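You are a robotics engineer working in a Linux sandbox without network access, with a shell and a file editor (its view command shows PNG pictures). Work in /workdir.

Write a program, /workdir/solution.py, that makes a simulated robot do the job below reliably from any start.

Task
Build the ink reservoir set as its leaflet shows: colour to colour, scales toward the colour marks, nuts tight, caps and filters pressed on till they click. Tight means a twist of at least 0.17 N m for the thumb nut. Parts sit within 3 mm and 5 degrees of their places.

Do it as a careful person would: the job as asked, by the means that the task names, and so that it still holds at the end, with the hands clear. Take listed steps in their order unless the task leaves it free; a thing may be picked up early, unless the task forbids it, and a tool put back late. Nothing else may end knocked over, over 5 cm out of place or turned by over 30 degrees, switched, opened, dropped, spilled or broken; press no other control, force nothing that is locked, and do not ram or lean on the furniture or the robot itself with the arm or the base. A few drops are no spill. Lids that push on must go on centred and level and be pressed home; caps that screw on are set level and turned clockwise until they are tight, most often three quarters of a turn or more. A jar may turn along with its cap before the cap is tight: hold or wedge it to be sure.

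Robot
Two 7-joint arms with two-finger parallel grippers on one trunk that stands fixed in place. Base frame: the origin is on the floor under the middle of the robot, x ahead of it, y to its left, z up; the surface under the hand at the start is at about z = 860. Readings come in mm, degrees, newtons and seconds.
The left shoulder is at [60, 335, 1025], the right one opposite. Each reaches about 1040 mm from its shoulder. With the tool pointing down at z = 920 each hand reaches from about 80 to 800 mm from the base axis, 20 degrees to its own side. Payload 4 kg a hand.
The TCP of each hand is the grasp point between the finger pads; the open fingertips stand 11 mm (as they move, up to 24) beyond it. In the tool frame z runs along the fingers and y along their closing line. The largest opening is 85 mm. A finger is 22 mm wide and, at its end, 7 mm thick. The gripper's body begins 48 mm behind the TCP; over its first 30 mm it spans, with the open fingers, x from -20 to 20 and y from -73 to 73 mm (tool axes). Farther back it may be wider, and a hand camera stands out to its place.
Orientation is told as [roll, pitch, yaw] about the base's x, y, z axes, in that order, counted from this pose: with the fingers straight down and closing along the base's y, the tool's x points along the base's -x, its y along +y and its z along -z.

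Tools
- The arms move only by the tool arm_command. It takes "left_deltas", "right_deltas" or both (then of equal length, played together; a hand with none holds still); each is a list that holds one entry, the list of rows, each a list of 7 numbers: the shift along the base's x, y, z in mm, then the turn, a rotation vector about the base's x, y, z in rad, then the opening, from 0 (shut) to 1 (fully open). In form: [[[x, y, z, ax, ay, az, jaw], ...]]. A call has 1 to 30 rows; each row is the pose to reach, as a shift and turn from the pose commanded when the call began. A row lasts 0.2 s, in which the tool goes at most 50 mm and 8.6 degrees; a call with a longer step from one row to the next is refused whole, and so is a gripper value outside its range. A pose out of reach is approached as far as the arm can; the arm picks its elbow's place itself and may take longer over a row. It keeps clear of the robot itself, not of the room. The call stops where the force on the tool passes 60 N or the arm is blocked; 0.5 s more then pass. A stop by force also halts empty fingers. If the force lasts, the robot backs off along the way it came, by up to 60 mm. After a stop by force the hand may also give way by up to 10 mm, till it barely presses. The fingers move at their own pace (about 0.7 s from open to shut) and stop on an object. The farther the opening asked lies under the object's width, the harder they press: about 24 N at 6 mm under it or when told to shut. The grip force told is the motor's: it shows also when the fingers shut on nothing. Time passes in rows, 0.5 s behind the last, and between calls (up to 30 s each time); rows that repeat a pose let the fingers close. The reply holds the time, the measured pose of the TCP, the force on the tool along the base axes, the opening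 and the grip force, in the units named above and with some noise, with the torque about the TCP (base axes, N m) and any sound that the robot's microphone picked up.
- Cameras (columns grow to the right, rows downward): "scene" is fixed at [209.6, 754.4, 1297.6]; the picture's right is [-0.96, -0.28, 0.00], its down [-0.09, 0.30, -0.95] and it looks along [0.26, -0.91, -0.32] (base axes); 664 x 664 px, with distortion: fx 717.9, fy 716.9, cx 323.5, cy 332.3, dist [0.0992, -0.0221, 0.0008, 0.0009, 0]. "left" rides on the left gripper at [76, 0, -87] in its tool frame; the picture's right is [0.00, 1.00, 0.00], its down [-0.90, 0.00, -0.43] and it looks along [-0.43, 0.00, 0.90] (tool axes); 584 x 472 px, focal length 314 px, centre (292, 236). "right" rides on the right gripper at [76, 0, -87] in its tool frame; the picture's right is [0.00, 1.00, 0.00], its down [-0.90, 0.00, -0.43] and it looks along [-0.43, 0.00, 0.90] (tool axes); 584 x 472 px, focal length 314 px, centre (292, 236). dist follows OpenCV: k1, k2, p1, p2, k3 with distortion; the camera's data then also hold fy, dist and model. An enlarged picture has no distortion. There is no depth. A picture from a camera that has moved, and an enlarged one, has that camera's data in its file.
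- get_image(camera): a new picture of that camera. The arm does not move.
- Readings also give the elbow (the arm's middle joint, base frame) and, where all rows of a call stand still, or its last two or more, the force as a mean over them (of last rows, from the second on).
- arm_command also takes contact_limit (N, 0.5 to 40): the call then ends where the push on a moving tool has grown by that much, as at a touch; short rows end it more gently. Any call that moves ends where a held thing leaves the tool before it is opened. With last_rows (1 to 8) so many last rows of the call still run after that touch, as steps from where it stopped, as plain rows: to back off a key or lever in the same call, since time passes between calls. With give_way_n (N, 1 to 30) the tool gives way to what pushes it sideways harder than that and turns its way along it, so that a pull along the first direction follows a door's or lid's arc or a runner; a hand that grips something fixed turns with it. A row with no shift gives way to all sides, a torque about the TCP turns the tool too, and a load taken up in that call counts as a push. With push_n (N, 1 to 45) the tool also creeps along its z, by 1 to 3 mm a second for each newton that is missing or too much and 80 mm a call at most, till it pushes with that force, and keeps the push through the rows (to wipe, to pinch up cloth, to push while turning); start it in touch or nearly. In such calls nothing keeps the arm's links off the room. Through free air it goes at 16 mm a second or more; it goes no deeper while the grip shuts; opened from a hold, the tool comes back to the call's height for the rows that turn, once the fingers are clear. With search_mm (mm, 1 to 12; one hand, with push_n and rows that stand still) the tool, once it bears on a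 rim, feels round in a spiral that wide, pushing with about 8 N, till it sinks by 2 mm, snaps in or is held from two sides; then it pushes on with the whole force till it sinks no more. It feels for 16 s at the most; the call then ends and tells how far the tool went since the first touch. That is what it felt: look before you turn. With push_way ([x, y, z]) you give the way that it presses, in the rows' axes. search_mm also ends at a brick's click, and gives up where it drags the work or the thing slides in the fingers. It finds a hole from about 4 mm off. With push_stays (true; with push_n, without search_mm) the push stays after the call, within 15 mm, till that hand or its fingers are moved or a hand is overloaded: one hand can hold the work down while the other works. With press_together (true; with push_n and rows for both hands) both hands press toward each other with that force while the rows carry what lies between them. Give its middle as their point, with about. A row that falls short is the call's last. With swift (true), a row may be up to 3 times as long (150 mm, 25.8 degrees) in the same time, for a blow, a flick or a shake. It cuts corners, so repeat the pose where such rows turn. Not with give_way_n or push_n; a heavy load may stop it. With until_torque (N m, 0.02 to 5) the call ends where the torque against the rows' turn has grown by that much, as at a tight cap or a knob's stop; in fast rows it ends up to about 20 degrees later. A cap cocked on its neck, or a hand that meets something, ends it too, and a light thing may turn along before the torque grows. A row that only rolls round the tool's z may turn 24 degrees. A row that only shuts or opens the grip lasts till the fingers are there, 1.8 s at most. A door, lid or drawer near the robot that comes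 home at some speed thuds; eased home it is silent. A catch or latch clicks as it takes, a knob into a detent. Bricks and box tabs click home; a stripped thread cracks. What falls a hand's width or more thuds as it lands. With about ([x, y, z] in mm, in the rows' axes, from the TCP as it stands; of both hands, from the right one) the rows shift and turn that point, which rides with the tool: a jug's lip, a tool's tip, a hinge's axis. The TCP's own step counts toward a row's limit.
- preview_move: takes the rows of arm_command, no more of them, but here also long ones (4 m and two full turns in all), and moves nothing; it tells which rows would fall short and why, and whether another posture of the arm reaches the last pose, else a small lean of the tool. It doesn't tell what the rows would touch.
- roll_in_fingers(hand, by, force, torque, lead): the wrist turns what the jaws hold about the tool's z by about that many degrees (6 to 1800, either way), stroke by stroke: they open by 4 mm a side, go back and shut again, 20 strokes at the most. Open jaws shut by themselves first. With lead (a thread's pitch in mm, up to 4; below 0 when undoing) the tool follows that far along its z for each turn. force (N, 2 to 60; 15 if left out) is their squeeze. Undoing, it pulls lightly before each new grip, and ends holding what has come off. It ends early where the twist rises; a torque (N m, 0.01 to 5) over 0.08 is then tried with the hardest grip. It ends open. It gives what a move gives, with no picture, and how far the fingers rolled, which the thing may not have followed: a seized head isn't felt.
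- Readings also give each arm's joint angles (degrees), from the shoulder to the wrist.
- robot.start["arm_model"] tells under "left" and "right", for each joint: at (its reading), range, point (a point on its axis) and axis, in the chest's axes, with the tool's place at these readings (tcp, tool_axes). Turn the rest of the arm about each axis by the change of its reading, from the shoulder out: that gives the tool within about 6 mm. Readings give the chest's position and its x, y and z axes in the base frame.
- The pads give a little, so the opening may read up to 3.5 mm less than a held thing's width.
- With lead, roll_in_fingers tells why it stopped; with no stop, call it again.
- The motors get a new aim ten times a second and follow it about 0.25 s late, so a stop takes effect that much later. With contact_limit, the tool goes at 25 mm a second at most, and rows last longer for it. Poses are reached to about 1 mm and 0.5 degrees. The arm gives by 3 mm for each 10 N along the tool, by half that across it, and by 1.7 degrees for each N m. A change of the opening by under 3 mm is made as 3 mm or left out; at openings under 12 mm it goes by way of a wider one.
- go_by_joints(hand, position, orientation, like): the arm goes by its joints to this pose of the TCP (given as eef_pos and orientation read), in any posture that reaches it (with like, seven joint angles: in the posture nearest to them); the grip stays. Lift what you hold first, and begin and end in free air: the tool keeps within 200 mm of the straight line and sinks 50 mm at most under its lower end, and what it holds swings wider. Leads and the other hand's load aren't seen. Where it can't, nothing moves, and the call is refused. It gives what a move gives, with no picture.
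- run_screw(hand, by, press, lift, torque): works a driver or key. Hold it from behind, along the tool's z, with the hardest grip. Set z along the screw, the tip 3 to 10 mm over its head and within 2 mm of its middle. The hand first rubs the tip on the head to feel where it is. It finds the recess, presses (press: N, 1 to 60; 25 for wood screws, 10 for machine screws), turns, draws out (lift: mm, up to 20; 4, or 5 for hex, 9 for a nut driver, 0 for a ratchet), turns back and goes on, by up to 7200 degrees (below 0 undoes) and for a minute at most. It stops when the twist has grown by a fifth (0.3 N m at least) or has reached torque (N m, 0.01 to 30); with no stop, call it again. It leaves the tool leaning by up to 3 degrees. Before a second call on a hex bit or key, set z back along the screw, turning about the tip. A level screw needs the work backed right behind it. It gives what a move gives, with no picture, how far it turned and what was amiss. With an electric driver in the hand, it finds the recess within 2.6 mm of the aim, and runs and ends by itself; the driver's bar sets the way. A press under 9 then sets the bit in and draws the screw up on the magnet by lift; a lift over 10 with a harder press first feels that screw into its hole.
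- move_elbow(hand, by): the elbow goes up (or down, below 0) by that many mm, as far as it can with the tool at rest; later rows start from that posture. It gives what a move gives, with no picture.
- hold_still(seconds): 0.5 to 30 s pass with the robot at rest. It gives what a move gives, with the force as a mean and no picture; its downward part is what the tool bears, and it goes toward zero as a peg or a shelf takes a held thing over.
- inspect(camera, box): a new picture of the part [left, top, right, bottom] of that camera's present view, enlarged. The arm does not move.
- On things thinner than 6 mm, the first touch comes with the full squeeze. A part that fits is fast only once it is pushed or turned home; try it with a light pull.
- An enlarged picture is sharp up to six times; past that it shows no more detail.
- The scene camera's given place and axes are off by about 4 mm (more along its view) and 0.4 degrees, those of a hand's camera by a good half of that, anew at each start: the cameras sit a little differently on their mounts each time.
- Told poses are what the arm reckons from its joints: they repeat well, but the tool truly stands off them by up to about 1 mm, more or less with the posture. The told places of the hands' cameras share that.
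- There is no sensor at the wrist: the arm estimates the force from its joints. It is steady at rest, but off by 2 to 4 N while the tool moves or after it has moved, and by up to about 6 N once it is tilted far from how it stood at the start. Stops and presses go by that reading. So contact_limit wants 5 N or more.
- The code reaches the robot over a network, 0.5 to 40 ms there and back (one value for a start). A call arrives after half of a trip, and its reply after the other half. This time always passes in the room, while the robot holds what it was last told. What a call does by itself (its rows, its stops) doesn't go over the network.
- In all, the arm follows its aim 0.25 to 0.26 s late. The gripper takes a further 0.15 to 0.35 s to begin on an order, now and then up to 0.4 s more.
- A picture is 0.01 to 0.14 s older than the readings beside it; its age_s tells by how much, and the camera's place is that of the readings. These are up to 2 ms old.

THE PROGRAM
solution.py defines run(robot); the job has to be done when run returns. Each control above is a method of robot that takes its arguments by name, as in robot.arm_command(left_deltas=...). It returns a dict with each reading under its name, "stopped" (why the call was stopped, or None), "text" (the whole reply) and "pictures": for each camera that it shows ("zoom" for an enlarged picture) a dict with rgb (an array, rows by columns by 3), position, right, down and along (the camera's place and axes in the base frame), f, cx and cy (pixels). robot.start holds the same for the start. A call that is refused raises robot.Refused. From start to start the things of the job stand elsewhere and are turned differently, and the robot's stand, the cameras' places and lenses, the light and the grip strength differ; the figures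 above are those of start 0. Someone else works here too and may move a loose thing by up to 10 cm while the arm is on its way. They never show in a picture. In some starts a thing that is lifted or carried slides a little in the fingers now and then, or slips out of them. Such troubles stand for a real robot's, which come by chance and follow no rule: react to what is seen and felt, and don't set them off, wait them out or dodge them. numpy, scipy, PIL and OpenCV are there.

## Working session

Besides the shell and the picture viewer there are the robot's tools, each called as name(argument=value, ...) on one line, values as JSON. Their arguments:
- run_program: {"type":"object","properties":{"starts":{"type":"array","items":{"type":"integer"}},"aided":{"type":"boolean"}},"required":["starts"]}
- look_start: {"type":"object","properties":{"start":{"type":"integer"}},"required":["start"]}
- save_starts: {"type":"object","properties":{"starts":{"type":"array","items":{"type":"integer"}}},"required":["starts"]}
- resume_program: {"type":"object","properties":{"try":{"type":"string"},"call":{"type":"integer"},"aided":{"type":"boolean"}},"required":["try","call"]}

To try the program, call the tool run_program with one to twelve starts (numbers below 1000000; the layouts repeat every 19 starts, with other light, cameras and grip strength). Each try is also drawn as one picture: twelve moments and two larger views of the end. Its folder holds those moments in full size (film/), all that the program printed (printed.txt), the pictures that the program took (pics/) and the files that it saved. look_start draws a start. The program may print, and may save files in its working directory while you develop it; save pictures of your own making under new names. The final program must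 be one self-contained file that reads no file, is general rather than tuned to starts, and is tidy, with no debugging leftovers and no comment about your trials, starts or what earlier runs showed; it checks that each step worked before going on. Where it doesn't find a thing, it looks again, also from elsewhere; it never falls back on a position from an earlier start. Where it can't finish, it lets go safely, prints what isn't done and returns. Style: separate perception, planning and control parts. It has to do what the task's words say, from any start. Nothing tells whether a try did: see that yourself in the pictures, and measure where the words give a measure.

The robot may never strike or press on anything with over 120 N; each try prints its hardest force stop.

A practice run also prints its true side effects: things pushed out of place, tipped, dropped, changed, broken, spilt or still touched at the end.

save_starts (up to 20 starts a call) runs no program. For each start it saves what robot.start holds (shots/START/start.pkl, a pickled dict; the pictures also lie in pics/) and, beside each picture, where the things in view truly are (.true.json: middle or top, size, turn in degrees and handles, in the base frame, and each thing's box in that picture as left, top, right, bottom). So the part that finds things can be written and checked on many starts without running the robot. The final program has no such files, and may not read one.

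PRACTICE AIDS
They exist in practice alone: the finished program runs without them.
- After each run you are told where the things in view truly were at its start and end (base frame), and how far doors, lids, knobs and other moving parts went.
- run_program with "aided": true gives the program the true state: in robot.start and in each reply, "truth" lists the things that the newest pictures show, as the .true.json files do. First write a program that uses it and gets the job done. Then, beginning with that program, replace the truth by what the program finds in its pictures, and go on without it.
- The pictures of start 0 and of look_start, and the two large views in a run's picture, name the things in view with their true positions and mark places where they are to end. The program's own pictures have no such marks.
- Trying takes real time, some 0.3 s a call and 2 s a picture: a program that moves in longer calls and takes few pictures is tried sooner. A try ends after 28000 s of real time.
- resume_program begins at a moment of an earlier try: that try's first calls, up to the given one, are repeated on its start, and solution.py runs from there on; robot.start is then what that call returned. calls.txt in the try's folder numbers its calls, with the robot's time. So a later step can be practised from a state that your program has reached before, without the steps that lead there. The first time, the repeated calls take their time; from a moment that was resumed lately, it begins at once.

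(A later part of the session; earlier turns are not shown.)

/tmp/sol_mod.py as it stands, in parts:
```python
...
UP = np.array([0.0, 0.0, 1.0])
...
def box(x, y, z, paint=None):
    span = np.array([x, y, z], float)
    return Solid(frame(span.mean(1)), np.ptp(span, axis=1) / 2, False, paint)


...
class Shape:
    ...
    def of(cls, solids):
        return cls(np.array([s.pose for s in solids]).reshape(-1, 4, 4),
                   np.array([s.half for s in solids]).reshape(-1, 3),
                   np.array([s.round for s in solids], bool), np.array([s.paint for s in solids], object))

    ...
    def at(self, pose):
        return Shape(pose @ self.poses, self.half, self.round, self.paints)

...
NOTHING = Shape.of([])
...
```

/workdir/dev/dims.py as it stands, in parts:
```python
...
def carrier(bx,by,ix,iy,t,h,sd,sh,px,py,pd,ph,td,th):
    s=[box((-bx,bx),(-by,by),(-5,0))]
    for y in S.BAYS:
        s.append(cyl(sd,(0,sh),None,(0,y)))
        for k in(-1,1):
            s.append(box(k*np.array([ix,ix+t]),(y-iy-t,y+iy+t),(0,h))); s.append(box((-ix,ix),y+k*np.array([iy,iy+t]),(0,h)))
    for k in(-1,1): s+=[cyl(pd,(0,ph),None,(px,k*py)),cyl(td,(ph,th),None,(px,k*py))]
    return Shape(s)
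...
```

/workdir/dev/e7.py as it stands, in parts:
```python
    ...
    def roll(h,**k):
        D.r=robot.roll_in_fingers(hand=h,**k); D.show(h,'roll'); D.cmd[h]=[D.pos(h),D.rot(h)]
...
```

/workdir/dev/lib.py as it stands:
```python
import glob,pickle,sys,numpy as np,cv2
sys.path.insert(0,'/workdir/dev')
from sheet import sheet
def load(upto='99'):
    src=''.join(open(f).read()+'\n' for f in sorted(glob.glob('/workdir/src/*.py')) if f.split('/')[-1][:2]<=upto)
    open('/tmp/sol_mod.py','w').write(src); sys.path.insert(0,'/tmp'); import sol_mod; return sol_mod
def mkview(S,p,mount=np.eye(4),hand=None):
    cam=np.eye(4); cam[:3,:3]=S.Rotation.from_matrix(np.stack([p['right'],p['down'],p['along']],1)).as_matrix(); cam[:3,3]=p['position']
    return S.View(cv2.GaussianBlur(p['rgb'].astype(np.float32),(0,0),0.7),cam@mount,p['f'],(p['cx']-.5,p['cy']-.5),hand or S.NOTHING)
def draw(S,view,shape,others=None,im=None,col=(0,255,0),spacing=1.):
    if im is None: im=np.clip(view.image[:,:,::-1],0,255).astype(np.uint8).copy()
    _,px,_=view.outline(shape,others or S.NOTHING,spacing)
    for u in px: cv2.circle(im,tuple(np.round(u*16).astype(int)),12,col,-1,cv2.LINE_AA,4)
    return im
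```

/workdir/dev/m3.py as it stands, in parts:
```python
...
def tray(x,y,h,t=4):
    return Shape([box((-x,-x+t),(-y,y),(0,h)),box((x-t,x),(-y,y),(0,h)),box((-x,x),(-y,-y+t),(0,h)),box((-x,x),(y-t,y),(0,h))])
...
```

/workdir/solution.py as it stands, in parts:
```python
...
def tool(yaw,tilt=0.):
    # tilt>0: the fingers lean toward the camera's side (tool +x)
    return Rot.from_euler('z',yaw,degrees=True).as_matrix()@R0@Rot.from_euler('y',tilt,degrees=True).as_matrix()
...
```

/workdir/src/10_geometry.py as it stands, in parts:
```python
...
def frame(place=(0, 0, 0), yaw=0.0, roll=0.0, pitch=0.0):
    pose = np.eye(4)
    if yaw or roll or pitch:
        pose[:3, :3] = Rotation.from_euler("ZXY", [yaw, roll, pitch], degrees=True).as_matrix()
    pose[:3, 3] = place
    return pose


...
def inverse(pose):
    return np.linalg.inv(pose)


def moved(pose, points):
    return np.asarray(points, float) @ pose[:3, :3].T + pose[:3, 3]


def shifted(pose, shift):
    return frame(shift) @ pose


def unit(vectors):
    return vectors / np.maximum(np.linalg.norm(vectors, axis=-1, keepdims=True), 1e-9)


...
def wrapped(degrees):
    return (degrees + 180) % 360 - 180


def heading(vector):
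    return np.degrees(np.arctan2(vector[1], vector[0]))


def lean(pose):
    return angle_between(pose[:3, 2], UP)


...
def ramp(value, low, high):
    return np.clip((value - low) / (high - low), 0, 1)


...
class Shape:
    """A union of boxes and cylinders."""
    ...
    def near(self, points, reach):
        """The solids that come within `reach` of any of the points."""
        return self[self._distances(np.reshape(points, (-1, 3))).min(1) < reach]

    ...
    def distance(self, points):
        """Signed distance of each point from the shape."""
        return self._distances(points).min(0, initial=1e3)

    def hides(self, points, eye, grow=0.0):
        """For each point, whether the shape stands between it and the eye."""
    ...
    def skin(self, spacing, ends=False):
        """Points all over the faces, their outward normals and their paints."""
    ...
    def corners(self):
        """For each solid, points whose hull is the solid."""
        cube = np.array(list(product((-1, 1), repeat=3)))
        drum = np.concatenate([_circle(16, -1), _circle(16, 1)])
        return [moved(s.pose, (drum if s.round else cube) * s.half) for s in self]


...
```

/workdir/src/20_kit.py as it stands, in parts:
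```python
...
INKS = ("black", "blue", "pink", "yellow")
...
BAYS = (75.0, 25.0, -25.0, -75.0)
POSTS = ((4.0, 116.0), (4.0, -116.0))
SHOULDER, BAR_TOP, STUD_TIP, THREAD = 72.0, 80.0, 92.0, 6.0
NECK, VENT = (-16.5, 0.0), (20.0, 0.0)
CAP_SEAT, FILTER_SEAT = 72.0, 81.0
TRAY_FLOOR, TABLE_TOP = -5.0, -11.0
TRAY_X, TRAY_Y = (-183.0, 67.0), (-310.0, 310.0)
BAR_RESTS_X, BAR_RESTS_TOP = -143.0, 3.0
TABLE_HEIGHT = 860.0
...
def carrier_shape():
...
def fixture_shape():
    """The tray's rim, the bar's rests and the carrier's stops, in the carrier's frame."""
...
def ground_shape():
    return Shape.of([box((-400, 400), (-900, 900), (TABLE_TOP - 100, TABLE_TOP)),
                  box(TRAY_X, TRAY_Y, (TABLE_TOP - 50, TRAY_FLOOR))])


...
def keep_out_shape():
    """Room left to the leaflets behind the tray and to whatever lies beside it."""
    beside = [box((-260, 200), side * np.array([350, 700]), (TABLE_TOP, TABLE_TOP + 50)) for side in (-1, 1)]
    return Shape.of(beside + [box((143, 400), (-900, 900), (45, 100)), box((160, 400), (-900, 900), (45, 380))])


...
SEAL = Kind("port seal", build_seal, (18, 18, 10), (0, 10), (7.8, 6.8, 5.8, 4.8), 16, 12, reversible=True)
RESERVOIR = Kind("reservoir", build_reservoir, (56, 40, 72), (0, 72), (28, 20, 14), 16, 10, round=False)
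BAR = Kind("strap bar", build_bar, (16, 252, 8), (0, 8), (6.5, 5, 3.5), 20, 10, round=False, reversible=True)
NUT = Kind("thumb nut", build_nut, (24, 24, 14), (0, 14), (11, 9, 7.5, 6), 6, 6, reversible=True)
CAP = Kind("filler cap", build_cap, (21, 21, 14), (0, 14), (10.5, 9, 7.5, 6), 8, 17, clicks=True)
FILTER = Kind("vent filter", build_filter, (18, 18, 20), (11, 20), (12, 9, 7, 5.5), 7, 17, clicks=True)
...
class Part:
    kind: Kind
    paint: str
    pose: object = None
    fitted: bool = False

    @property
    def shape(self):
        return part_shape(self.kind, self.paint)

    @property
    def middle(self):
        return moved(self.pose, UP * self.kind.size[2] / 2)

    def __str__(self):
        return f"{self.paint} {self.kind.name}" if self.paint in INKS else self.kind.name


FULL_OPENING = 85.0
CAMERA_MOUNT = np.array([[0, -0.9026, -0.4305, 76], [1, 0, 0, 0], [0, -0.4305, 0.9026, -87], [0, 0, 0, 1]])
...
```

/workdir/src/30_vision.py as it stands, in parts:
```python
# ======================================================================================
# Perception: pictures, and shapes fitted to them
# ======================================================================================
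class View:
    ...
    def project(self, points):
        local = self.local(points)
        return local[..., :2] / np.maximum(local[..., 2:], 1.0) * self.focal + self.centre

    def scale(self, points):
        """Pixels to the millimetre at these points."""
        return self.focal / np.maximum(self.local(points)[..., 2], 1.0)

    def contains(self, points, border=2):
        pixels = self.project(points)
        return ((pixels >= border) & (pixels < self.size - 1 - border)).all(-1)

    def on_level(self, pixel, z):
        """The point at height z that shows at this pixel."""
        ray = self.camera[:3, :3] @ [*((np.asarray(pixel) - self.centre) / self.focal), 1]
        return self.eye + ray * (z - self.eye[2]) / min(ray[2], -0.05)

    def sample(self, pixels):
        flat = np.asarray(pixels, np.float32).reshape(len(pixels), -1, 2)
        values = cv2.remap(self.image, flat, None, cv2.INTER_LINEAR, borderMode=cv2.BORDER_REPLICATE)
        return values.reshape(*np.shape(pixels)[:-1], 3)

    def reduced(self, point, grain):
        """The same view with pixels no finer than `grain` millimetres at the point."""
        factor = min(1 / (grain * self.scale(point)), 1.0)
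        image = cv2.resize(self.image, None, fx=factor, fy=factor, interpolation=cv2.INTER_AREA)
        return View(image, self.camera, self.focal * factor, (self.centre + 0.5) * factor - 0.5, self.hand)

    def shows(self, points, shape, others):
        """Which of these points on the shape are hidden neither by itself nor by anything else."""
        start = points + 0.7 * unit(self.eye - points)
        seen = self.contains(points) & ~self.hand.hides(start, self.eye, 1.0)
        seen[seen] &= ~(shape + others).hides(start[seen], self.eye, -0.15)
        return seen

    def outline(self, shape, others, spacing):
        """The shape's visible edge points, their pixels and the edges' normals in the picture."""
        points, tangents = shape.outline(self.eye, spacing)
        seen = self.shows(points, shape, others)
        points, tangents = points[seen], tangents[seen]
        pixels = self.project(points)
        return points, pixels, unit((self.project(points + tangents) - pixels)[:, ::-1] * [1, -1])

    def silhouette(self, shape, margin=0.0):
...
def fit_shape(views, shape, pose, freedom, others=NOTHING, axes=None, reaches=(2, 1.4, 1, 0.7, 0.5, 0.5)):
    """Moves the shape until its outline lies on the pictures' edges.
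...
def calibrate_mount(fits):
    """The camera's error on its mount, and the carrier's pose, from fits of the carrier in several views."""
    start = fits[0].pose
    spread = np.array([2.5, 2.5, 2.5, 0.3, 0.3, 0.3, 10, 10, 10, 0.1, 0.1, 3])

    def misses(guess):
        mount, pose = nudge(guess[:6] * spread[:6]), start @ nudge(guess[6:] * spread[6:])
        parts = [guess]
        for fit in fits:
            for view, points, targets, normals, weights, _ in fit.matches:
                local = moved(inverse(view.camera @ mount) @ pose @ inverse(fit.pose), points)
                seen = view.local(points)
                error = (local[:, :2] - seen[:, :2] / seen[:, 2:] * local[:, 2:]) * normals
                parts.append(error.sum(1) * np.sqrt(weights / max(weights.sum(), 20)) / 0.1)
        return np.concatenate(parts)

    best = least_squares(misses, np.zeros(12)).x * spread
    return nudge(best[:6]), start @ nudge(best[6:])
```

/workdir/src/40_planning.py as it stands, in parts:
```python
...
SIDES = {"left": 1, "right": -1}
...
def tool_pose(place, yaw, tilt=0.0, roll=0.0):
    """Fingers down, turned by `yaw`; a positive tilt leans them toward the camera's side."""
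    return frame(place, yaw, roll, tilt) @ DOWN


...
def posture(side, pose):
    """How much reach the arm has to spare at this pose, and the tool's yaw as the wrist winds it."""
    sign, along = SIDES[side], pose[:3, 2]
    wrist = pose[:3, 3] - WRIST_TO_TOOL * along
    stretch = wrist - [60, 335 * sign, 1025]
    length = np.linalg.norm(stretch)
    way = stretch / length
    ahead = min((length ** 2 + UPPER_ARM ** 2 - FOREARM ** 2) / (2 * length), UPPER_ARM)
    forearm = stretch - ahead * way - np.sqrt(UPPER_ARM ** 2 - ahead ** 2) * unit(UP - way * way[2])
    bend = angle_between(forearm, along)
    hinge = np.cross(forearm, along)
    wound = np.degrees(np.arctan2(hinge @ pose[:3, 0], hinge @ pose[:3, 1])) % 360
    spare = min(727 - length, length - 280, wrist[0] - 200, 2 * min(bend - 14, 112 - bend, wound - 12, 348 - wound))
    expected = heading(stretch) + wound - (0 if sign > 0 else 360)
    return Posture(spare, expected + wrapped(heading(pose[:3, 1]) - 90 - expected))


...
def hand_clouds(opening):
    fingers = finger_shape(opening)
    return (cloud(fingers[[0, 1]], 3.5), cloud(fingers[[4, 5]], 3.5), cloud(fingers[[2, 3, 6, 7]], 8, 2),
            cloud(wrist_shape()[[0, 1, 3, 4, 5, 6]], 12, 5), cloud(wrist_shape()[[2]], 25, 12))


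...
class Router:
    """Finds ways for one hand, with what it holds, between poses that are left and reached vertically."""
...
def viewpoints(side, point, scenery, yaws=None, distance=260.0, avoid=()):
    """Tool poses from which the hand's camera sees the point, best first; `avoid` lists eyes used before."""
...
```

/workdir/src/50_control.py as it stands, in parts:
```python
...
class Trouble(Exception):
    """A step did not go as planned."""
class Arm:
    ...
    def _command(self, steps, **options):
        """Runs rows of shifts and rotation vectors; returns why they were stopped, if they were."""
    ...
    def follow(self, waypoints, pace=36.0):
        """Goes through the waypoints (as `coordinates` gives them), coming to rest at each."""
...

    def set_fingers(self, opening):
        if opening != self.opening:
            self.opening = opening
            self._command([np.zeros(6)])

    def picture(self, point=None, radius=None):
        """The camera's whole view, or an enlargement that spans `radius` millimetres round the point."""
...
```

```bash
cd /workdir; sed -i 's/np.arctan2(hinge @ pose\[:3, 0\], hinge/np.arctan2(-hinge @ pose[:3, 0], hinge/' src/40_planning.py
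cat > src/25_world.py <<'E'
# ======================================================================================
# What is known of the bench
# ======================================================================================

Scenery = namedtuple("Scenery", "things ground blanket low_blanket")


class World:
    def __init__(self, carrier):
        self.tray = self.carrier = carrier
        self.bays = {}
        self.parts = ([Part(SEAL, "orange") for _ in BAYS] + [Part(BAR, "white")] + [Part(NUT, "brass") for _ in POSTS]
                      + [Part(kind, ink) for kind in (RESERVOIR, CAP, FILTER) for ink in INKS])

    def of_kind(self, kind):
        return [part for part in self.parts if part.kind is kind]

    def reservoir(self, ink):
        return next(part for part in self.of_kind(RESERVOIR) if part.paint == ink)

    def missing(self):
        return [part for part in self.parts if part.pose is None and not part.held]

    def loose(self):
        return [part for part in self.parts if part.pose is not None and not part.fitted]

    def move_carrier(self, pose):
        for part in self.parts:
            if part.fitted:
                part.pose = pose @ inverse(self.carrier) @ part.pose
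        self.carrier = pose

    def things(self, without=()):
        shapes = [part.shape.at(part.pose) for part in self.parts if part.pose is not None and part not in without]
        shape = sum(shapes, fixture_shape().at(self.tray) + (NOTHING if "carrier" in without else
                                                             carrier_shape().at(self.carrier)))
        return shape[shape.half[:, 2] > 0.1]

    def scenery(self, without=()):
        """What the hands must keep clear of; the blankets cover things that may stand unseen."""
        high, low = (Shape.of([box((-300, 200), (-420, 420), (TABLE_TOP, top))]).at(self.tray) for top in (95, 6))
        return Scenery(self.things(without) + keep_out_shape().at(self.tray), ground_shape().at(self.tray), high, low)

    def levels(self):
        """The heights at which a loose part can lie."""
        tops = [TRAY_FLOOR, TABLE_TOP, 0.0]
        tops += [BAR_RESTS_TOP]
        tops += [SHOULDER] if any(part.fitted for part in self.of_kind(RESERVOIR)) else []
        return self.carrier[2, 3] + np.array(tops)

    def bears(self, shape, without):
        """Whether a part of this placed shape rests on something without being sunk in anything."""
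        points, normals, _ = shape[shape.half[:, 2] > 0.1].skin(4)
        gaps = (self.things(without) + ground_shape().at(self.tray)).distance(points)
        return gaps.min() > -3.5 and gaps[normals[:, 2] < -0.5].min() < 2

    def seat(self, part, slot):
        """Where the part belongs: in the bay, on the post or on the reservoir that `slot` names."""
        if part.kind in (CAP, FILTER):
            place = (*NECK, CAP_SEAT) if part.kind is CAP else (*VENT, FILTER_SEAT)
            return self.reservoir(slot).pose @ frame(place)
        if part.kind is BAR:
            return self.carrier @ frame((POSTS[0][0], 0, SHOULDER))
        if part.kind is NUT:
            return self.carrier @ frame((*POSTS[slot], BAR_TOP + THREAD))
        return self.carrier @ frame((0, self.bays[slot], 0))

    def spare_spots(self):
        """Places on the table in front of the tray where a part can be put down, roomiest first."""
        spots = [self.tray @ frame((x, y, TABLE_TOP)) for x in (-250, -300) for y in (0, 90, -90, 180, -180)]
        room = self.things().distance(np.array([spot[:3, 3] for spot in spots]))
        order = np.argsort([-min(r, 65) + abs(spot[1, 3]) / 40 for r, spot in zip(room, spots)])
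        return [spots[i] for i in order[:2]]

E
python3 - <<'E'
s=open('/workdir/src/20_kit.py').read()
s=s.replace("    fitted: bool = False\n","    held: bool = False\n    fitted: bool = False\n")
open('/workdir/src/20_kit.py','w').write(s)
E
cat > src/35_finding.py <<'E'
# ======================================================================================
# Perception: finding the carrier and the parts
# ======================================================================================

SURE, LIKELY = 0.55, 0.36


def paint_maps(image):
    """For each paint, how well each pixel's colour suits it (0 to 1)."""
    hue, saturation, value = cv2.split(cv2.cvtColor(image / 255, cv2.COLOR_RGB2HSV))
    usual = np.median(value[::4, ::4])

    def tinted(centre, width, least):
        return (ramp(np.abs(wrapped(hue - centre)), width + 8, width) * ramp(saturation, least - 0.16, least)
                * ramp(value, 0.06, 0.14))

    grey = ramp(saturation, 0.26, 0.14)
    return {"orange": tinted(12, 9, 0.54), "pink": tinted(335, 15, 0.36), "blue": tinted(205, 16, 0.36),
            "yellow": tinted(55, 9, 0.5), "brass": tinted(42, 8, 0.6),
            "black": np.maximum(grey * ramp(value, 0.65, 0.45), ramp(value, 0.22, 0.12)),
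            "white": grey * ramp(value / min(usual, 0.7), 0.8, 1.1)}


class Scanner:
    """Slides a shape's outline and paints over a coarse copy of a picture."""

    DIRECTIONS = 8

    def __init__(self, view, point, grain):
        self.view, self.grain = view.reduced(point, grain), grain
        image = self.view.image
        dx, dy = (cv2.Sobel(image, -1, *order) / (4 * image.mean(-1, keepdims=True) + 160) for order in ((1, 0), (0, 1)))
        angles = np.arange(self.DIRECTIONS) * np.pi / self.DIRECTIONS
        slopes = np.array([np.linalg.norm(dx * np.cos(a) + dy * np.sin(a), axis=-1) for a in angles])
        slopes = np.maximum(slopes - 0.7 * np.roll(slopes, self.DIRECTIONS // 2, 0), 0)
        self.paints = paint_maps(image)
        self.layers = np.array([*(slopes ** 2 / (slopes ** 2 + 0.12 ** 2)), *self.paints.values()], np.float32)
        self.padded = {}

    def _slide(self, layers, pixels, span):
        if span not in self.padded:
            padded = np.pad(self.layers, ((0, 0), (span, span), (span, span)))
            self.padded[span] = sliding_window_view(padded, (2 * span + 1,) * 2, (1, 2))
        columns, rows = np.round(pixels).astype(int).T
        return self.padded[span][layers, rows, columns].mean(0)

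    def agreement(self, shape, others, span=0):
        """How well the picture's colours suit the shape's paints, for each shift; None if it is hidden."""
        points, normals, paints = shape.skin(max(shape.half.max() / 9, 2.0))
        facing = (normals * unit(self.view.eye - points)).sum(1) > 0.25
        points, paints = (points + 0.03 * normals)[facing], paints[facing]
        seen = ~shape.hides(points, self.view.eye) & self.view.shows(points, NOTHING, others)
        total, weight = 0.0, 0.0
        for index, paint in enumerate(self.paints):
            chosen = seen & (paints == paint)
            if chosen.any():
                share = np.sqrt(chosen.sum())
                total += share * self._slide(self.DIRECTIONS + index, self.view.project(points[chosen]), span)
                weight += share
        return total / weight if seen.sum() > 0.15 * len(seen) and weight else None

    def scan(self, shape, pose, others, reach):
        """The best score within `reach` millimetres of the pose, and the pose moved there."""
        placed = shape.at(pose)
        anchor = placed.poses[0, :3, 3]
        span = int(reach / self.grain)
        points, pixels, normals = self.view.outline(placed, others, max(shape.half.max() / 14, 1.5))
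        paint = self.agreement(placed, others, span)
        if len(points) < 15 or paint is None:
            return 0.0, pose
        directions = np.round(np.arctan2(normals[:, 1], normals[:, 0]) / np.pi * self.DIRECTIONS).astype(int)
        scores = self._slide(directions % self.DIRECTIONS, pixels, span) * (0.3 + 0.7 * paint)
        row, column = np.unravel_index(np.argmax(scores), scores.shape)
        found = self.view.on_level(self.view.project(anchor) + [column - span, row - span], anchor[2])
        return float(scores[row, column]), shifted(pose, found - anchor)


Sighting = namedtuple("Sighting", "score rank pose")
UNSEEN = Sighting(0.0, 0.0, None)


def rate(scanner, shape, fit, others):
    """Scores a fit by its edges and colours; the rank also counts how much outline it explains."""
    paint = scanner.agreement(shape.at(fit.pose), others)
    count = len(fit.matches[0].points)
    if paint is None or count < 25:
        return UNSEEN
    score = fit.support * (0.35 + 0.65 * min(paint.item() / 0.8, 1))
    return Sighting(score, score * count ** 0.3, fit.pose)


def blob_peaks(mask, least):
    """The middles of the mask's blobs with their inner radii (pixels), largest first."""
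    mask = binary_fill_holes(cv2.morphologyEx(mask.astype(np.uint8), cv2.MORPH_CLOSE, np.ones((3, 3), np.uint8)))
    depth = cv2.distanceTransform(mask.astype(np.uint8), cv2.DIST_L2, 5)
    while True:
        _, radius, _, pixel = cv2.minMaxLoc(depth)
        if radius < least:
            return
        yield np.array(pixel, float), radius
        cv2.circle(depth, pixel, int(1.5 * radius + 9), 0, -1)


def find_carrier(view):
    """The carrier's pose in a picture of the bench, as a sighting."""
    floor = TABLE_HEIGHT - TABLE_TOP
    scanner = Scanner(view, view.on_level(view.centre, floor), 1.3)
    small = scanner.view
    dark = (scanner.paints["black"] > 0.4) & ~small.silhouette(small.hand, 3)
    seeds = [small.on_level(pixel, floor) for pixel, _ in blob_peaks(dark, 9)]
    seeds = [seed for seed in seeds if 350 < seed[0] < 800 and abs(seed[1]) < 350][:10]
    shape, best = carrier_shape(), UNSEEN
    scans = [scanner.scan(shape, frame(seed, yaw), NOTHING, 70) for seed in seeds for yaw in (0, -5, 5, -10, 10)]
    for _, rough in sorted(scans, key=lambda scan: -scan[0])[:3]:
        _, rough = max((scanner.scan(shape, rough @ frame((0, y, 0), yaw), NOTHING, 12)
                        for y in (0, -50, 50) for yaw in (0, -2, 2)), key=lambda scan: scan[0])
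        fit = fit_shape([view], shape, rough, (3, 3, 3, 0, 0, 2), reaches=(3, 2, 2, 1.5))
        best = max(best, rate(scanner, shape, fit, NOTHING), key=lambda sighting: sighting.rank)
    return best


def refit_carrier(view, pose, others):
    """The carrier's fit in a view whose camera may be a few millimetres off."""
    scanner = Scanner(view, pose[:3, 3], 0.7)
    _, rough = max((scanner.scan(carrier_shape(), shifted(pose, UP * z), others, 9) for z in (0, -4, 4)),
                   key=lambda scan: scan[0])
    return fit_shape([view], carrier_shape(), rough, (3, 3, 3, 0.4, 0.4, 1), others)


def grey_gains(fits):
    """The colour gains that make the carrier's plastic grey."""
    points, normals, paints = carrier_shape().skin(6)
    points = points[(normals[:, 2] > 0.9) & (paints == "black")]
    colours = []
    for fit in fits:
        view, placed = fit.matches[0].view, moved(fit.pose, points)
        colours.append(view.sample(view.project(placed[view.shows(placed, carrier_shape().at(fit.pose), NOTHING)])))
    colours = np.concatenate(colours)
    tint = np.median(colours / colours.mean(1, keepdims=True), 0)
    return (tint.max() / tint).astype(np.float32) ** 1.0 * np.float32(tint[1] / tint.max())


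def read_marks(view, carrier):
    """How well each bay's colour mark suits each ink."""
    paints, votes = paint_maps(view.image), np.zeros((len(BAYS), len(INKS)))
    for bay, y in enumerate(BAYS):
        points = moved(carrier, [(-31.6, y + side * run, z) for side in (-1, 1) for run in (9, 11, 13) for z in (6, 8, 10)])
        points = points[view.shows(points, carrier_shape().at(carrier), NOTHING)]
        if len(points) and -unit(view.eye - points[0]) @ carrier[:3, 0] > 0.25:
            columns, rows = np.round(view.project(points)).astype(int).T
            votes[bay] = [paints[ink][rows, columns].sum() / 18 for ink in INKS]
    return votes


def resting_turns(kind):
    """The ways a part can lie: the usual ones, then the rest, as (turn, whether it lies square)."""
    if kind is BAR:
        return [(frame(), True)], [(frame(yaw=yaw), False) for yaw in range(-88, 92, 4)]
    if not kind.round:
        yaws = range(0, 360, 12)
        return ([(frame(yaw=yaw), True) for yaw in yaws],
                [(frame(yaw=yaw) @ frame(pitch=90) @ frame(yaw=spin), True) for yaw in yaws for spin in (0, 90, 180, 270)])
    usual = [(frame(), True)] + [(frame(pitch=180), True)] * (not kind.reversible)
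    fallen = 105 if kind is not FILTER else 76
    rest = [(frame(yaw=yaw, pitch=20), False) for yaw in range(0, 360, 60)]
    return usual, rest + [(frame(yaw=yaw, pitch=min(fallen, 90)), False) for yaw in range(0, 360, 20)]


def laid(part, turn, view, pixel, level):
    """The part turned so, resting on this level, with its middle showing at the pixel."""
    middle = moved(turn, UP * part.kind.size[2] / 2)
    foot = np.concatenate(part.shape.at(turn).corners())[:, 2].min()
    return shifted(turn, view.on_level(pixel, level + middle[2] - foot) - middle)


def refine(view, scanner, part, pose, square, others):
    turn = 6 * (not part.kind.round or lean(pose) % 180 > 1)
    freedom = (3, 3, 0.4, 0, 0, turn) if square else (3, 3, 2.5, 8, 8, turn)
    sighting = rate(scanner, part.shape, fit_shape([view], part.shape, pose, freedom, others), others)
    return sighting if square else sighting._replace(rank=0.88 * sighting.rank)


def locate(view, part, pixel, reach, world, usual_only=False):
    """The best sighting of the part about this pixel."""
    others = world.things(without=[part])
    point = view.on_level(pixel, world.carrier[2, 3])
    others = others.near([point, (point + view.eye) / 2], 110 + max(part.kind.size) / 2)
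    scanner = Scanner(view, point, 0.6 if part.kind.round else 1.2)
    best = UNSEEN
    for turns in resting_turns(part.kind)[:1 if usual_only else 2]:
        scans = []
        for level in world.levels():
            trial = laid(part, world.tray @ frame(-world.tray[:3, 3] @ world.tray[:3, :3]) @ turns[0][0], view, pixel, level)
            if level > world.carrier[2, 3] - 1 and not world.bears(part.shape.at(trial), [part]):
                continue
            for turn, square in turns:
                score, pose = scanner.scan(part.shape, laid(part, turn, view, pixel, level), others, reach)
                scans.append((score, pose, square))
        scans.sort(key=lambda scan: -scan[0])
        plausible = (scan for scan in scans[:24] if scan[0] > 0.1
                     and (not scan[2] or world.bears(part.shape.at(scan[1]), [part])))
        for _, (_, pose, square) in zip(range(4), plausible):
            best = max(best, refine(view, scanner, part, pose, square, others), key=lambda sighting: sighting.rank)
        if best.score > SURE:
            break
    return best._replace(pose=upright_if_reversible(part, best.pose)) if best.score else best


def upright_if_reversible(part, pose):
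    if part.kind.reversible and lean(pose) > 90:
        return pose @ frame(UP * part.kind.size[2], pitch=180)
    return pose


def track(view, part, world):
    """The part's sighting at or near the place where it is thought to be."""
    others = world.things(without=[part]).near([part.middle, (part.middle + view.eye) / 2], 200)
    scanner = Scanner(view, part.middle, 0.6 if part.kind.round else 1.2)
    _, pose = scanner.scan(part.shape, part.pose, others, 4)
    square = np.abs(part.pose[2, :3]).max() > 0.9999
    sighting = refine(view, scanner, part, pose, square, others)
    if sighting.score > SURE:
        return sighting
    return max(sighting, locate(view, part, view.project(part.middle), 10, world), key=lambda found: found.rank)


def looks_absent(scanner, part, world):
    """Whether the part's colours are not where it should show in a whole picture."""
    if not scanner.view.contains(part.middle, 25):
        return False
    paint = scanner.agreement(part.shape.at(part.pose), world.things(without=[part]), 2)
    return paint is not None and paint.max() < 0.3


def unexplained(scanner, world, paint, large):
    """Points above blobs of this paint that no known thing accounts for."""
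    view, floor = scanner.view, world.carrier[2, 3]
    known = view.silhouette(world.things()[2 * 0:], 1.5) | view.silhouette(view.hand, 2)
    mask = scanner.paints[paint] > 0.45
    if paint == "brass":
        mask |= scanner.paints["yellow"] > 0.45
    for pixel, radius in blob_peaks(mask & ~known, 1.9):
        point = view.on_level(pixel, floor + (35 if large else 4))
        x, y, _ = moved(inverse(world.tray), point)
        size = radius / view.scale(point)
        if TRAY_X[0] - 170 < x < TRAY_X[1] + 110 and abs(y) < TRAY_Y[1] + 70 and (size > 11 if large else size < 22):
            yield point


def fit_held(view, part, tool, held, width):
    """The pose of the held part in the tool's frame, as a sighting."""
    shape = part.shape
    if part.kind is SEAL:
        squash = min(width / SEAL.size[0], 1)
        shape = Shape(shape.poses, shape.half * [1, 1, 1], shape.round, shape.paints)
    start = tool @ held
    scanner = Scanner(view, start[:3, 3], 0.5 if part.kind.round else 1.0)
    middle = moved(held, UP * part.kind.band[1])
    freedom = (2, 0.6, 1.5, 0.5, 5, 0.5)
    best = rate(scanner, shape, fit_shape([view], shape, start, freedom, axes=tool[:3, :3]), NOTHING)
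    if best.score < SURE:
        slips = [tool @ frame(middle + [0, 0, z], pitch=pitch) @ frame(-middle) @ held
                 for z in (0, -4, 4, 8) for pitch in (0, -10, 10, -20, 20, -32, 32)]
        scans = sorted((scanner.scan(shape, slip, NOTHING, 9) for slip in slips), key=lambda scan: -scan[0])
        for _, pose in scans[:4]:
            found = rate(scanner, shape, fit_shape([view], shape, pose, (2, 0.6, 3, 0.5, 8, 0.5), axes=tool[:3, :3]), NOTHING)
            best = max(best, found._replace(rank=0.85 * found.rank), key=lambda sighting: sighting.rank)
    return best._replace(pose=inverse(tool) @ best.pose) if best.score else best

E
cat > src/60_job.py <<'E'
# ======================================================================================
# The job
# ======================================================================================

class Bench:
    """Both arms at the bench: moves them safely and keeps the picture of the world up to date."""

    def __init__(self, robot):
        self.arms = {side: Arm(robot, side) for side in SIDES}
        self.arm = None
        self.load = ()
        self.parked = set()
        self.world = World(frame((600, 0, TABLE_HEIGHT - TABLE_TOP)))

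    # ---- moving ----

    def route(self, side, start, goal, opening, load=(), without=()):
        router = Router(side, hand_clouds(int(opening)) + load, self.world.scenery(without))
        return router.route(start, goal, stay_high=not load)

    def travel(self, arm, goal):
        route = self.route(arm.side, arm.pose, goal, max(arm.width, 0), self.load)
        if route is None:
            raise Trouble(f"no way for the {arm.side} hand")
        arm.follow(route, 26 if self.load else 38)

    @staticmethod
    def parking(side):
        return tool_pose((360, 470 * SIDES[side], 1100), 100 * SIDES[side])

    def park(self, side):
        if side not in self.parked:
            self.travel(self.arms[side], self.parking(side))
            self.parked.add(side)

    def use(self, side):
        """The arm of this side, with the other one out of its way."""
        self.park("left" if side == "right" else "right")
        self.parked.discard(side)
        self.arm = self.arms[side]
        return self.arm

    def stand_to_see(self, point, sides=None, **wishes):
        """Brings a camera to where it sees the point; returns its arm, or None."""
        for side in sides or sorted(SIDES, key=lambda side: -SIDES[side] * point[1]):
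            start = self.arms[side].pose
            for _, pose in zip(range(4), viewpoints(side, point, self.world.scenery(), **wishes)):
                route = self.route(side, start, pose, FULL_OPENING)
                if route:
                    arm = self.use(side)
                    arm.set_fingers(FULL_OPENING)
                    arm.follow(route)
                    arm.wait()
                    return arm
        return None

    # ---- getting to know the bench ----

    def find_carrier(self):
        sightings = [find_carrier(arm.picture()) for arm in self.arms.values()]
        for x, y in product((600, 500, 700), (0, -120, 120)):
            best = max(sightings, key=lambda sighting: sighting.rank)
            if best.score > LIKELY:
                self.world = World(best.pose)
                return
            arm = self.stand_to_see(np.array([x, y, TABLE_HEIGHT]), distance=330)
            sightings += [find_carrier(arm.picture())] if arm else []
        raise Trouble("the carrier is not to be found")

    def calibrate(self, side):
        """Finds the camera's place on its mount and its colour cast by viewing the carrier from several sides."""
        world, sign, fits = self.world, SIDES[side], []
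        for yaw in (0, 90, 180, 265):
            point = moved(world.carrier, (0, 25 * sign, 10))
            yaws = sign * (yaw + np.array([0, 15, -15, 30]))
            arm = self.stand_to_see(point, [side], yaws=yaws, distance=235)
            if arm:
                fit = refit_carrier(arm.picture(point, 95), world.carrier, NOTHING)
                fits += [fit] if fit.support > 0.3 else []
        if len(fits) < 2:
            raise Trouble(f"the {side} camera does not see the carrier well")
        arm = self.arms[side]
        arm.mount, world.carrier = calibrate_mount(fits)
        world.tray = world.carrier
        arm.gains = grey_gains(fits)

    def read_marks(self):
        votes, eyes = 0, []
        for _ in range(3):
            point = moved(self.world.carrier, (-60, 0, 0))
            for side in sorted(SIDES, key=lambda side: side != self.arm.side):
                arm = self.stand_to_see(point, [side], yaws=SIDES[side] * np.array([0, 15, 30, 330]), avoid=eyes)
                if arm:
                    view = arm.picture(moved(self.world.carrier, (-30, 0, 8)), 90)
                    votes, eyes = votes + read_marks(view, self.world.carrier), eyes + [view.eye]
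                    bays, inks = linear_sum_assignment(-votes)
                    if np.sort(votes[bays, inks])[1] > 0.4:
                        self.world.bays = {INKS[ink]: BAYS[bay] for bay, ink in zip(bays, inks)}
                        return
        raise Trouble("the colour marks cannot be read")

    def check(self, arm, part):
        """Looks closely at a loose part; forgets its place if it is not there."""
        sighting = track(arm.picture(part.middle, max(part.kind.size) * 0.6 + 18), part, self.world)
        part.pose = sighting.pose if sighting.score > LIKELY else None
        return part.pose is not None

    def look_around(self, arm, threshold=SURE):
        """From where the hand stands, notices parts that have gone and finds missing ones."""
        world, view = self.world, arm.picture()
        scanner = Scanner(view, world.carrier[:3, 3], 0.1)
        for part in world.loose():
            if part.kind is not BAR and looks_absent(scanner, part, world):
                self.check(arm, part)
        for large, paint in product((True, False), ("orange", "brass", "blue", "pink", "yellow", "white", "black")):
            tried = []
            for point in unexplained(scanner, world, paint, large):
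                wanted = [part for part in world.missing() if (part.kind is RESERVOIR) == large and part.kind is not BAR
                          and (part.paint == paint or {part.paint, paint} == {"brass", "yellow"}
                               or (part.kind is FILTER and paint == "white"))]
                if not wanted or len(tried) > 5:
                    break
                if all(np.linalg.norm(point - other) > 20 for other in tried) and world.things().distance(point[None]) > -1:
                    tried.append(point)
                    self.identify(arm, point, wanted, large, threshold)

    def identify(self, arm, point, wanted, large, threshold):
        view = arm.picture(point, 85 if large else 36)
        distinct = {(part.kind, part.paint): part for part in wanted}.values()
        for usual_only in (True, False):
            sighting, part = max(((locate(view, part, view.project(point), 30 if large else 13, self.world, usual_only), part)
                                  for part in distinct), key=lambda found: found[0].rank)
            if sighting.score > SURE:
                break
        if sighting.score > threshold:
            part.pose = sighting.pose

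    def find_bar(self, bar):
        world, eyes = self.world, []
        rests = moved(world.tray, (BAR_RESTS_X, 0, BAR_RESTS_TOP + 4))
        for spread in ([(0, 0)], list(product((0, -50, 50, 100, 150), (0, -60, 60))), [(0, 0)]):
            arm = self.stand_to_see(rests, distance=280, avoid=eyes)
            if arm:
                view = arm.picture(rests, 130) if len(spread) == 1 else arm.picture()
                eyes.append(view.eye)
                best = max((locate(view, bar, view.project(rests + [x, y, 0]), 32, world) for x, y in spread),
                           key=lambda sighting: sighting.rank)
                if best.score > LIKELY:
                    bar.pose = best.pose
                    return

    def survey(self, wanted, near=None, rounds=3):
        """Looks over the bench from one place after another until the wanted parts are found."""
        world = self.world
        for bar in world.of_kind(BAR):
            if bar in wanted and bar.pose is None:
                self.find_bar(bar)
        points = [moved(world.tray, (x, y, 0)) for x, y in
                  ((-90, -190), (20, -190), (-120, 0), (20, 0), (-110, 190), (0, 200))]
        if self.arm.side == "left":
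            points.reverse()
        points = [near] * 2 + points if near is not None else points
        eyes = {}
        for lap, point in product(range(rounds), points):
            if all(part.pose is not None or part.kind is BAR for part in wanted):
                return
            used = eyes.setdefault(point.tobytes(), [])
            arm = self.stand_to_see(point, avoid=used)
            if arm:
                used.append(moved(arm.pose, CAMERA_MOUNT[:3, 3]))
                self.look_around(arm, SURE if lap == 0 else (SURE + LIKELY) / 2 if lap == 1 else LIKELY)

    def get_to_know(self):
        self.find_carrier()
        for side in SIDES:
            self.calibrate(side)
        self.read_marks()
        self.survey(self.world.parts, rounds=2)

E
python3 - <<'E'
s=open('/workdir/src/50_control.py').read()
s=s.replace('''    def set_fingers(''','''    def wait(self):
        self._command([np.zeros(6)])

    def set_fingers(''').replace('''            self.opening = opening
            self._command([np.zeros(6)])''','''            self.opening = opening
            self.wait()''')
open('/workdir/src/50_control.py','w').write(s)
s=open('/workdir/src/30_vision.py').read()
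s=s.replace('''    start = fits[0].pose
    spread = np.array([2.5, 2.5, 2.5, 0.3, 0.3, 0.3, 10, 10, 10, 0.1, 0.1, 3])
''','''    start = frame(np.median([fit.pose[:3, 3] for fit in fits], 0), heading(fits[0].pose[:3, 0]))
    on_table = abs(start[2, 3] + TABLE_TOP - TABLE_HEIGHT) < 8
    if on_table:
        start[2, 3] = TABLE_HEIGHT - TABLE_TOP
    spread = np.array([2.5, 2.5, 2.5, 0.3, 0.3, 0.3, 10, 10, 0.3 if on_table else 10, 0.01, 0.01, 3])
''').replace("max(weights.sum(), 20)) / 0.1)","max(weights.sum(), 20)) / 0.15)")
open('/workdir/src/30_vision.py','w').write(s)
E
cat > dev/hook_survey.py <<'E'
import pickle,time,traceback
LOG=open('log.txt','w')
def log(*a): print(*a,file=LOG,flush=True)
TRUTH={}
_read=Arm._read
def read(self,reply):
    _read(self,reply)
    for t in reply.get('truth',[]) or []:
        TRUTH[(t['name'],tuple(t['centre']))]=t
Arm._read=read
def run(robot):
    t0=time.time(); B=Bench(robot); recs=[]
    _id=Bench.identify
    def ident(self,arm,point,wanted,large,threshold):
        import copy
        w=copy.deepcopy(self.world); t=time.time(); before=[p.pose for p in wanted]
        _pic=arm.picture; got=[]
        arm.picture=lambda *a:(got.append(_pic(*a)),got[-1])[1]
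        _id(self,arm,point,wanted,large,threshold); del arm.picture
        new=[p for p,b in zip(wanted,before) if p.pose is not b]
        log('  ident',point.round(),[str(p) for p in wanted][:3],'->',[(str(p),p.middle.round(1),round(lean(p.pose))) for p in new],round(time.time()-t,1))
    Bench.identify=ident
    _pic=Arm.picture
    def pic(self,*a):
        v=_pic(self,*a); recs.append(dict(side=self.side,args=a,image=np.clip(v.image/self.gains,0,255).round().astype(np.uint8),gains=self.gains,camera=v.camera,focal=v.focal,centre=v.centre,tool=self.pose,width=self.width)); return v
    Arm.picture=pic
    try:
        B.find_carrier(); log('carrier',B.world.carrier[:3,3],time.time()-t0)
        for s in SIDES:
            B.calibrate(s); a=B.arms[s]; log(s,a.mount[:3,3].round(2),Rotation.from_matrix(a.mount[:3,:3]).as_rotvec(degrees=True).round(2),a.gains,B.world.carrier[:3,3].round(2),heading(B.world.carrier[:3,0]),time.time()-t0)
        B.read_marks(); log(B.world.bays)
        B.survey(B.world.parts,rounds=2)
    except Exception: log(traceback.format_exc())
    log('missing',[str(p) for p in B.world.missing()],time.time()-t0)
    for p in B.world.loose():
        c=np.concatenate(p.shape.at(p.pose).corners()); m=(c.min(0)+c.max(0))/2
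        ts=[t for t in TRUTH.values() if t['name'].replace('strap ','strap ')==str(p)]
        if ts:
            t=min(ts,key=lambda t:np.linalg.norm(m-t['centre'])); e=m-t['centre']
            log('%-20s'%p,e.round(1),round(lean(p.pose)),t['tilt'],round(wrapped(heading(p.pose[:3,0])-90-t['yaw']),1) if not p.kind.round else '','BAD' if np.abs(e).max()>2.5 else '')
        else: log('%-20s'%p,m.round(1),'no truth')
    pickle.dump(dict(recs=recs,truth=list(TRUTH.values()),carrier=B.world.carrier),open('log.pkl','wb'))
E
cat src/*.py dev/hook_survey.py > solution.py; python3 -c "import ast;ast.parse(open('/workdir/solution.py').read())"
cat > dev/t_carrier.py <<'E'
from lib import *
import time
S=load()
class R: 
    class Refused(Exception): pass
for s in range(19):
    R.start=pickle.load(open(f'/workdir/shots/{s}/start.pkl','rb')); out=[]; t=time.time()
    for side in S.SIDES:
        a=S.Arm(R,side); f=S.find_carrier(a.view(R.start['pictures'][side]))
        out.append((round(f.score,2),round(f.rank,1),None if f.pose is None else (f.pose[:3,3].round().tolist(),round(S.heading(f.pose[:3,0]),1))))
    print(s,str(out).replace('np.float64',''),round(time.time()-t,1))
E
cd dev; python3 t_carrier.py
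```

```text
0 [(0.49, 3.4, ([605.0, -49.0, 872.0], (-0.1))), (0.43, 3.0, ([603.0, -51.0, 876.0], (-0.3)))] 2.4
1 [(0.56, 4.0, ([603.0, -51.0, 871.0], (0.3))), (0.5, 3.4, ([605.0, -52.0, 874.0], (-0.3)))] 3.5
2 [(0.18, 1.3, ([660.0, -51.0, 869.0], (0.4))), (0.42, 3.1, ([656.0, -102.0, 873.0], (0.0)))] 2.3
3 [(0.45, 3.2, ([607.0, -48.0, 868.0], (-0.2))), (0.52, 3.5, ([602.0, -51.0, 872.0], (-0.4)))] 2.1
4 [(0.49, 3.5, ([599.0, -49.0, 869.0], (-0.0))), (0.26, 1.7, ([600.0, 50.0, 876.0], (0.2)))] 2.5
5 [(0.33, 2.2, ([603.0, -48.0, 868.0], (0.2))), (0.0, 0.0, None)] 1.4
6 [(0.58, 3.8, ([603.0, -51.0, 871.0], (0.2))), (0.54, 3.7, ([605.0, -50.0, 870.0], (-0.1)))] 2.5
7 [(0.52, 3.5, ([606.0, -52.0, 869.0], (-0.2))), (0.49, 3.3, ([602.0, -53.0, 871.0], (0.0)))] 2.6
8 [(0.51, 3.8, ([603.0, -53.0, 873.0], (0.0))), (0.48, 3.1, ([607.0, -51.0, 874.0], (0.1)))] 2.6
9 [(0.56, 4.1, ([599.0, -49.0, 872.0], (-0.2))), (0.35, 2.4, ([605.0, -49.0, 874.0], (3.0)))] 2.8
10 [(0.41, 3.1, ([601.0, -48.0, 872.0], (0.0))), (0.5, 3.1, ([603.0, -49.0, 871.0], (0.2)))] 2.2
11 [(0.46, 3.1, ([605.0, -47.0, 874.0], (-0.3))), (0.49, 3.2, ([606.0, -49.0, 875.0], (-0.2)))] 2.6
12 [(0.53, 3.8, ([652.0, -146.0, 869.0], (-0.0))), (0.55, 3.7, ([652.0, -149.0, 870.0], (0.0)))] 2.5
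13 [(0.45, 2.7, ([655.0, -99.0, 869.0], (0.1))), (0.36, 2.4, ([652.0, -100.0, 873.0], (-0.0)))] 2.5
14 [(0.47, 3.2, ([605.0, -55.0, 869.0], (-0.0))), (0.15, 1.1, ([599.0, 47.0, 875.0], (2.0)))] 2.4
15 [(0.53, 3.7, ([603.0, -52.0, 872.0], (0.2))), (0.19, 1.1, ([606.0, 48.0, 874.0], (0.9)))] 2.4
16 [(0.42, 2.8, ([706.0, -97.0, 874.0], (0.2))), (0.0, 0.0, None)] 1.5
17 [(0.4, 2.6, ([599.0, -51.0, 871.0], (-0.3))), (0.19, 1.3, ([599.0, -6.0, 872.0], (2.6)))] 2.5
18 [(0.45, 2.8, ([604.0, -47.0, 872.0], (0.5))), (0.51, 3.6, ([602.0, -50.0, 874.0], (-0.3)))] 2.7
```

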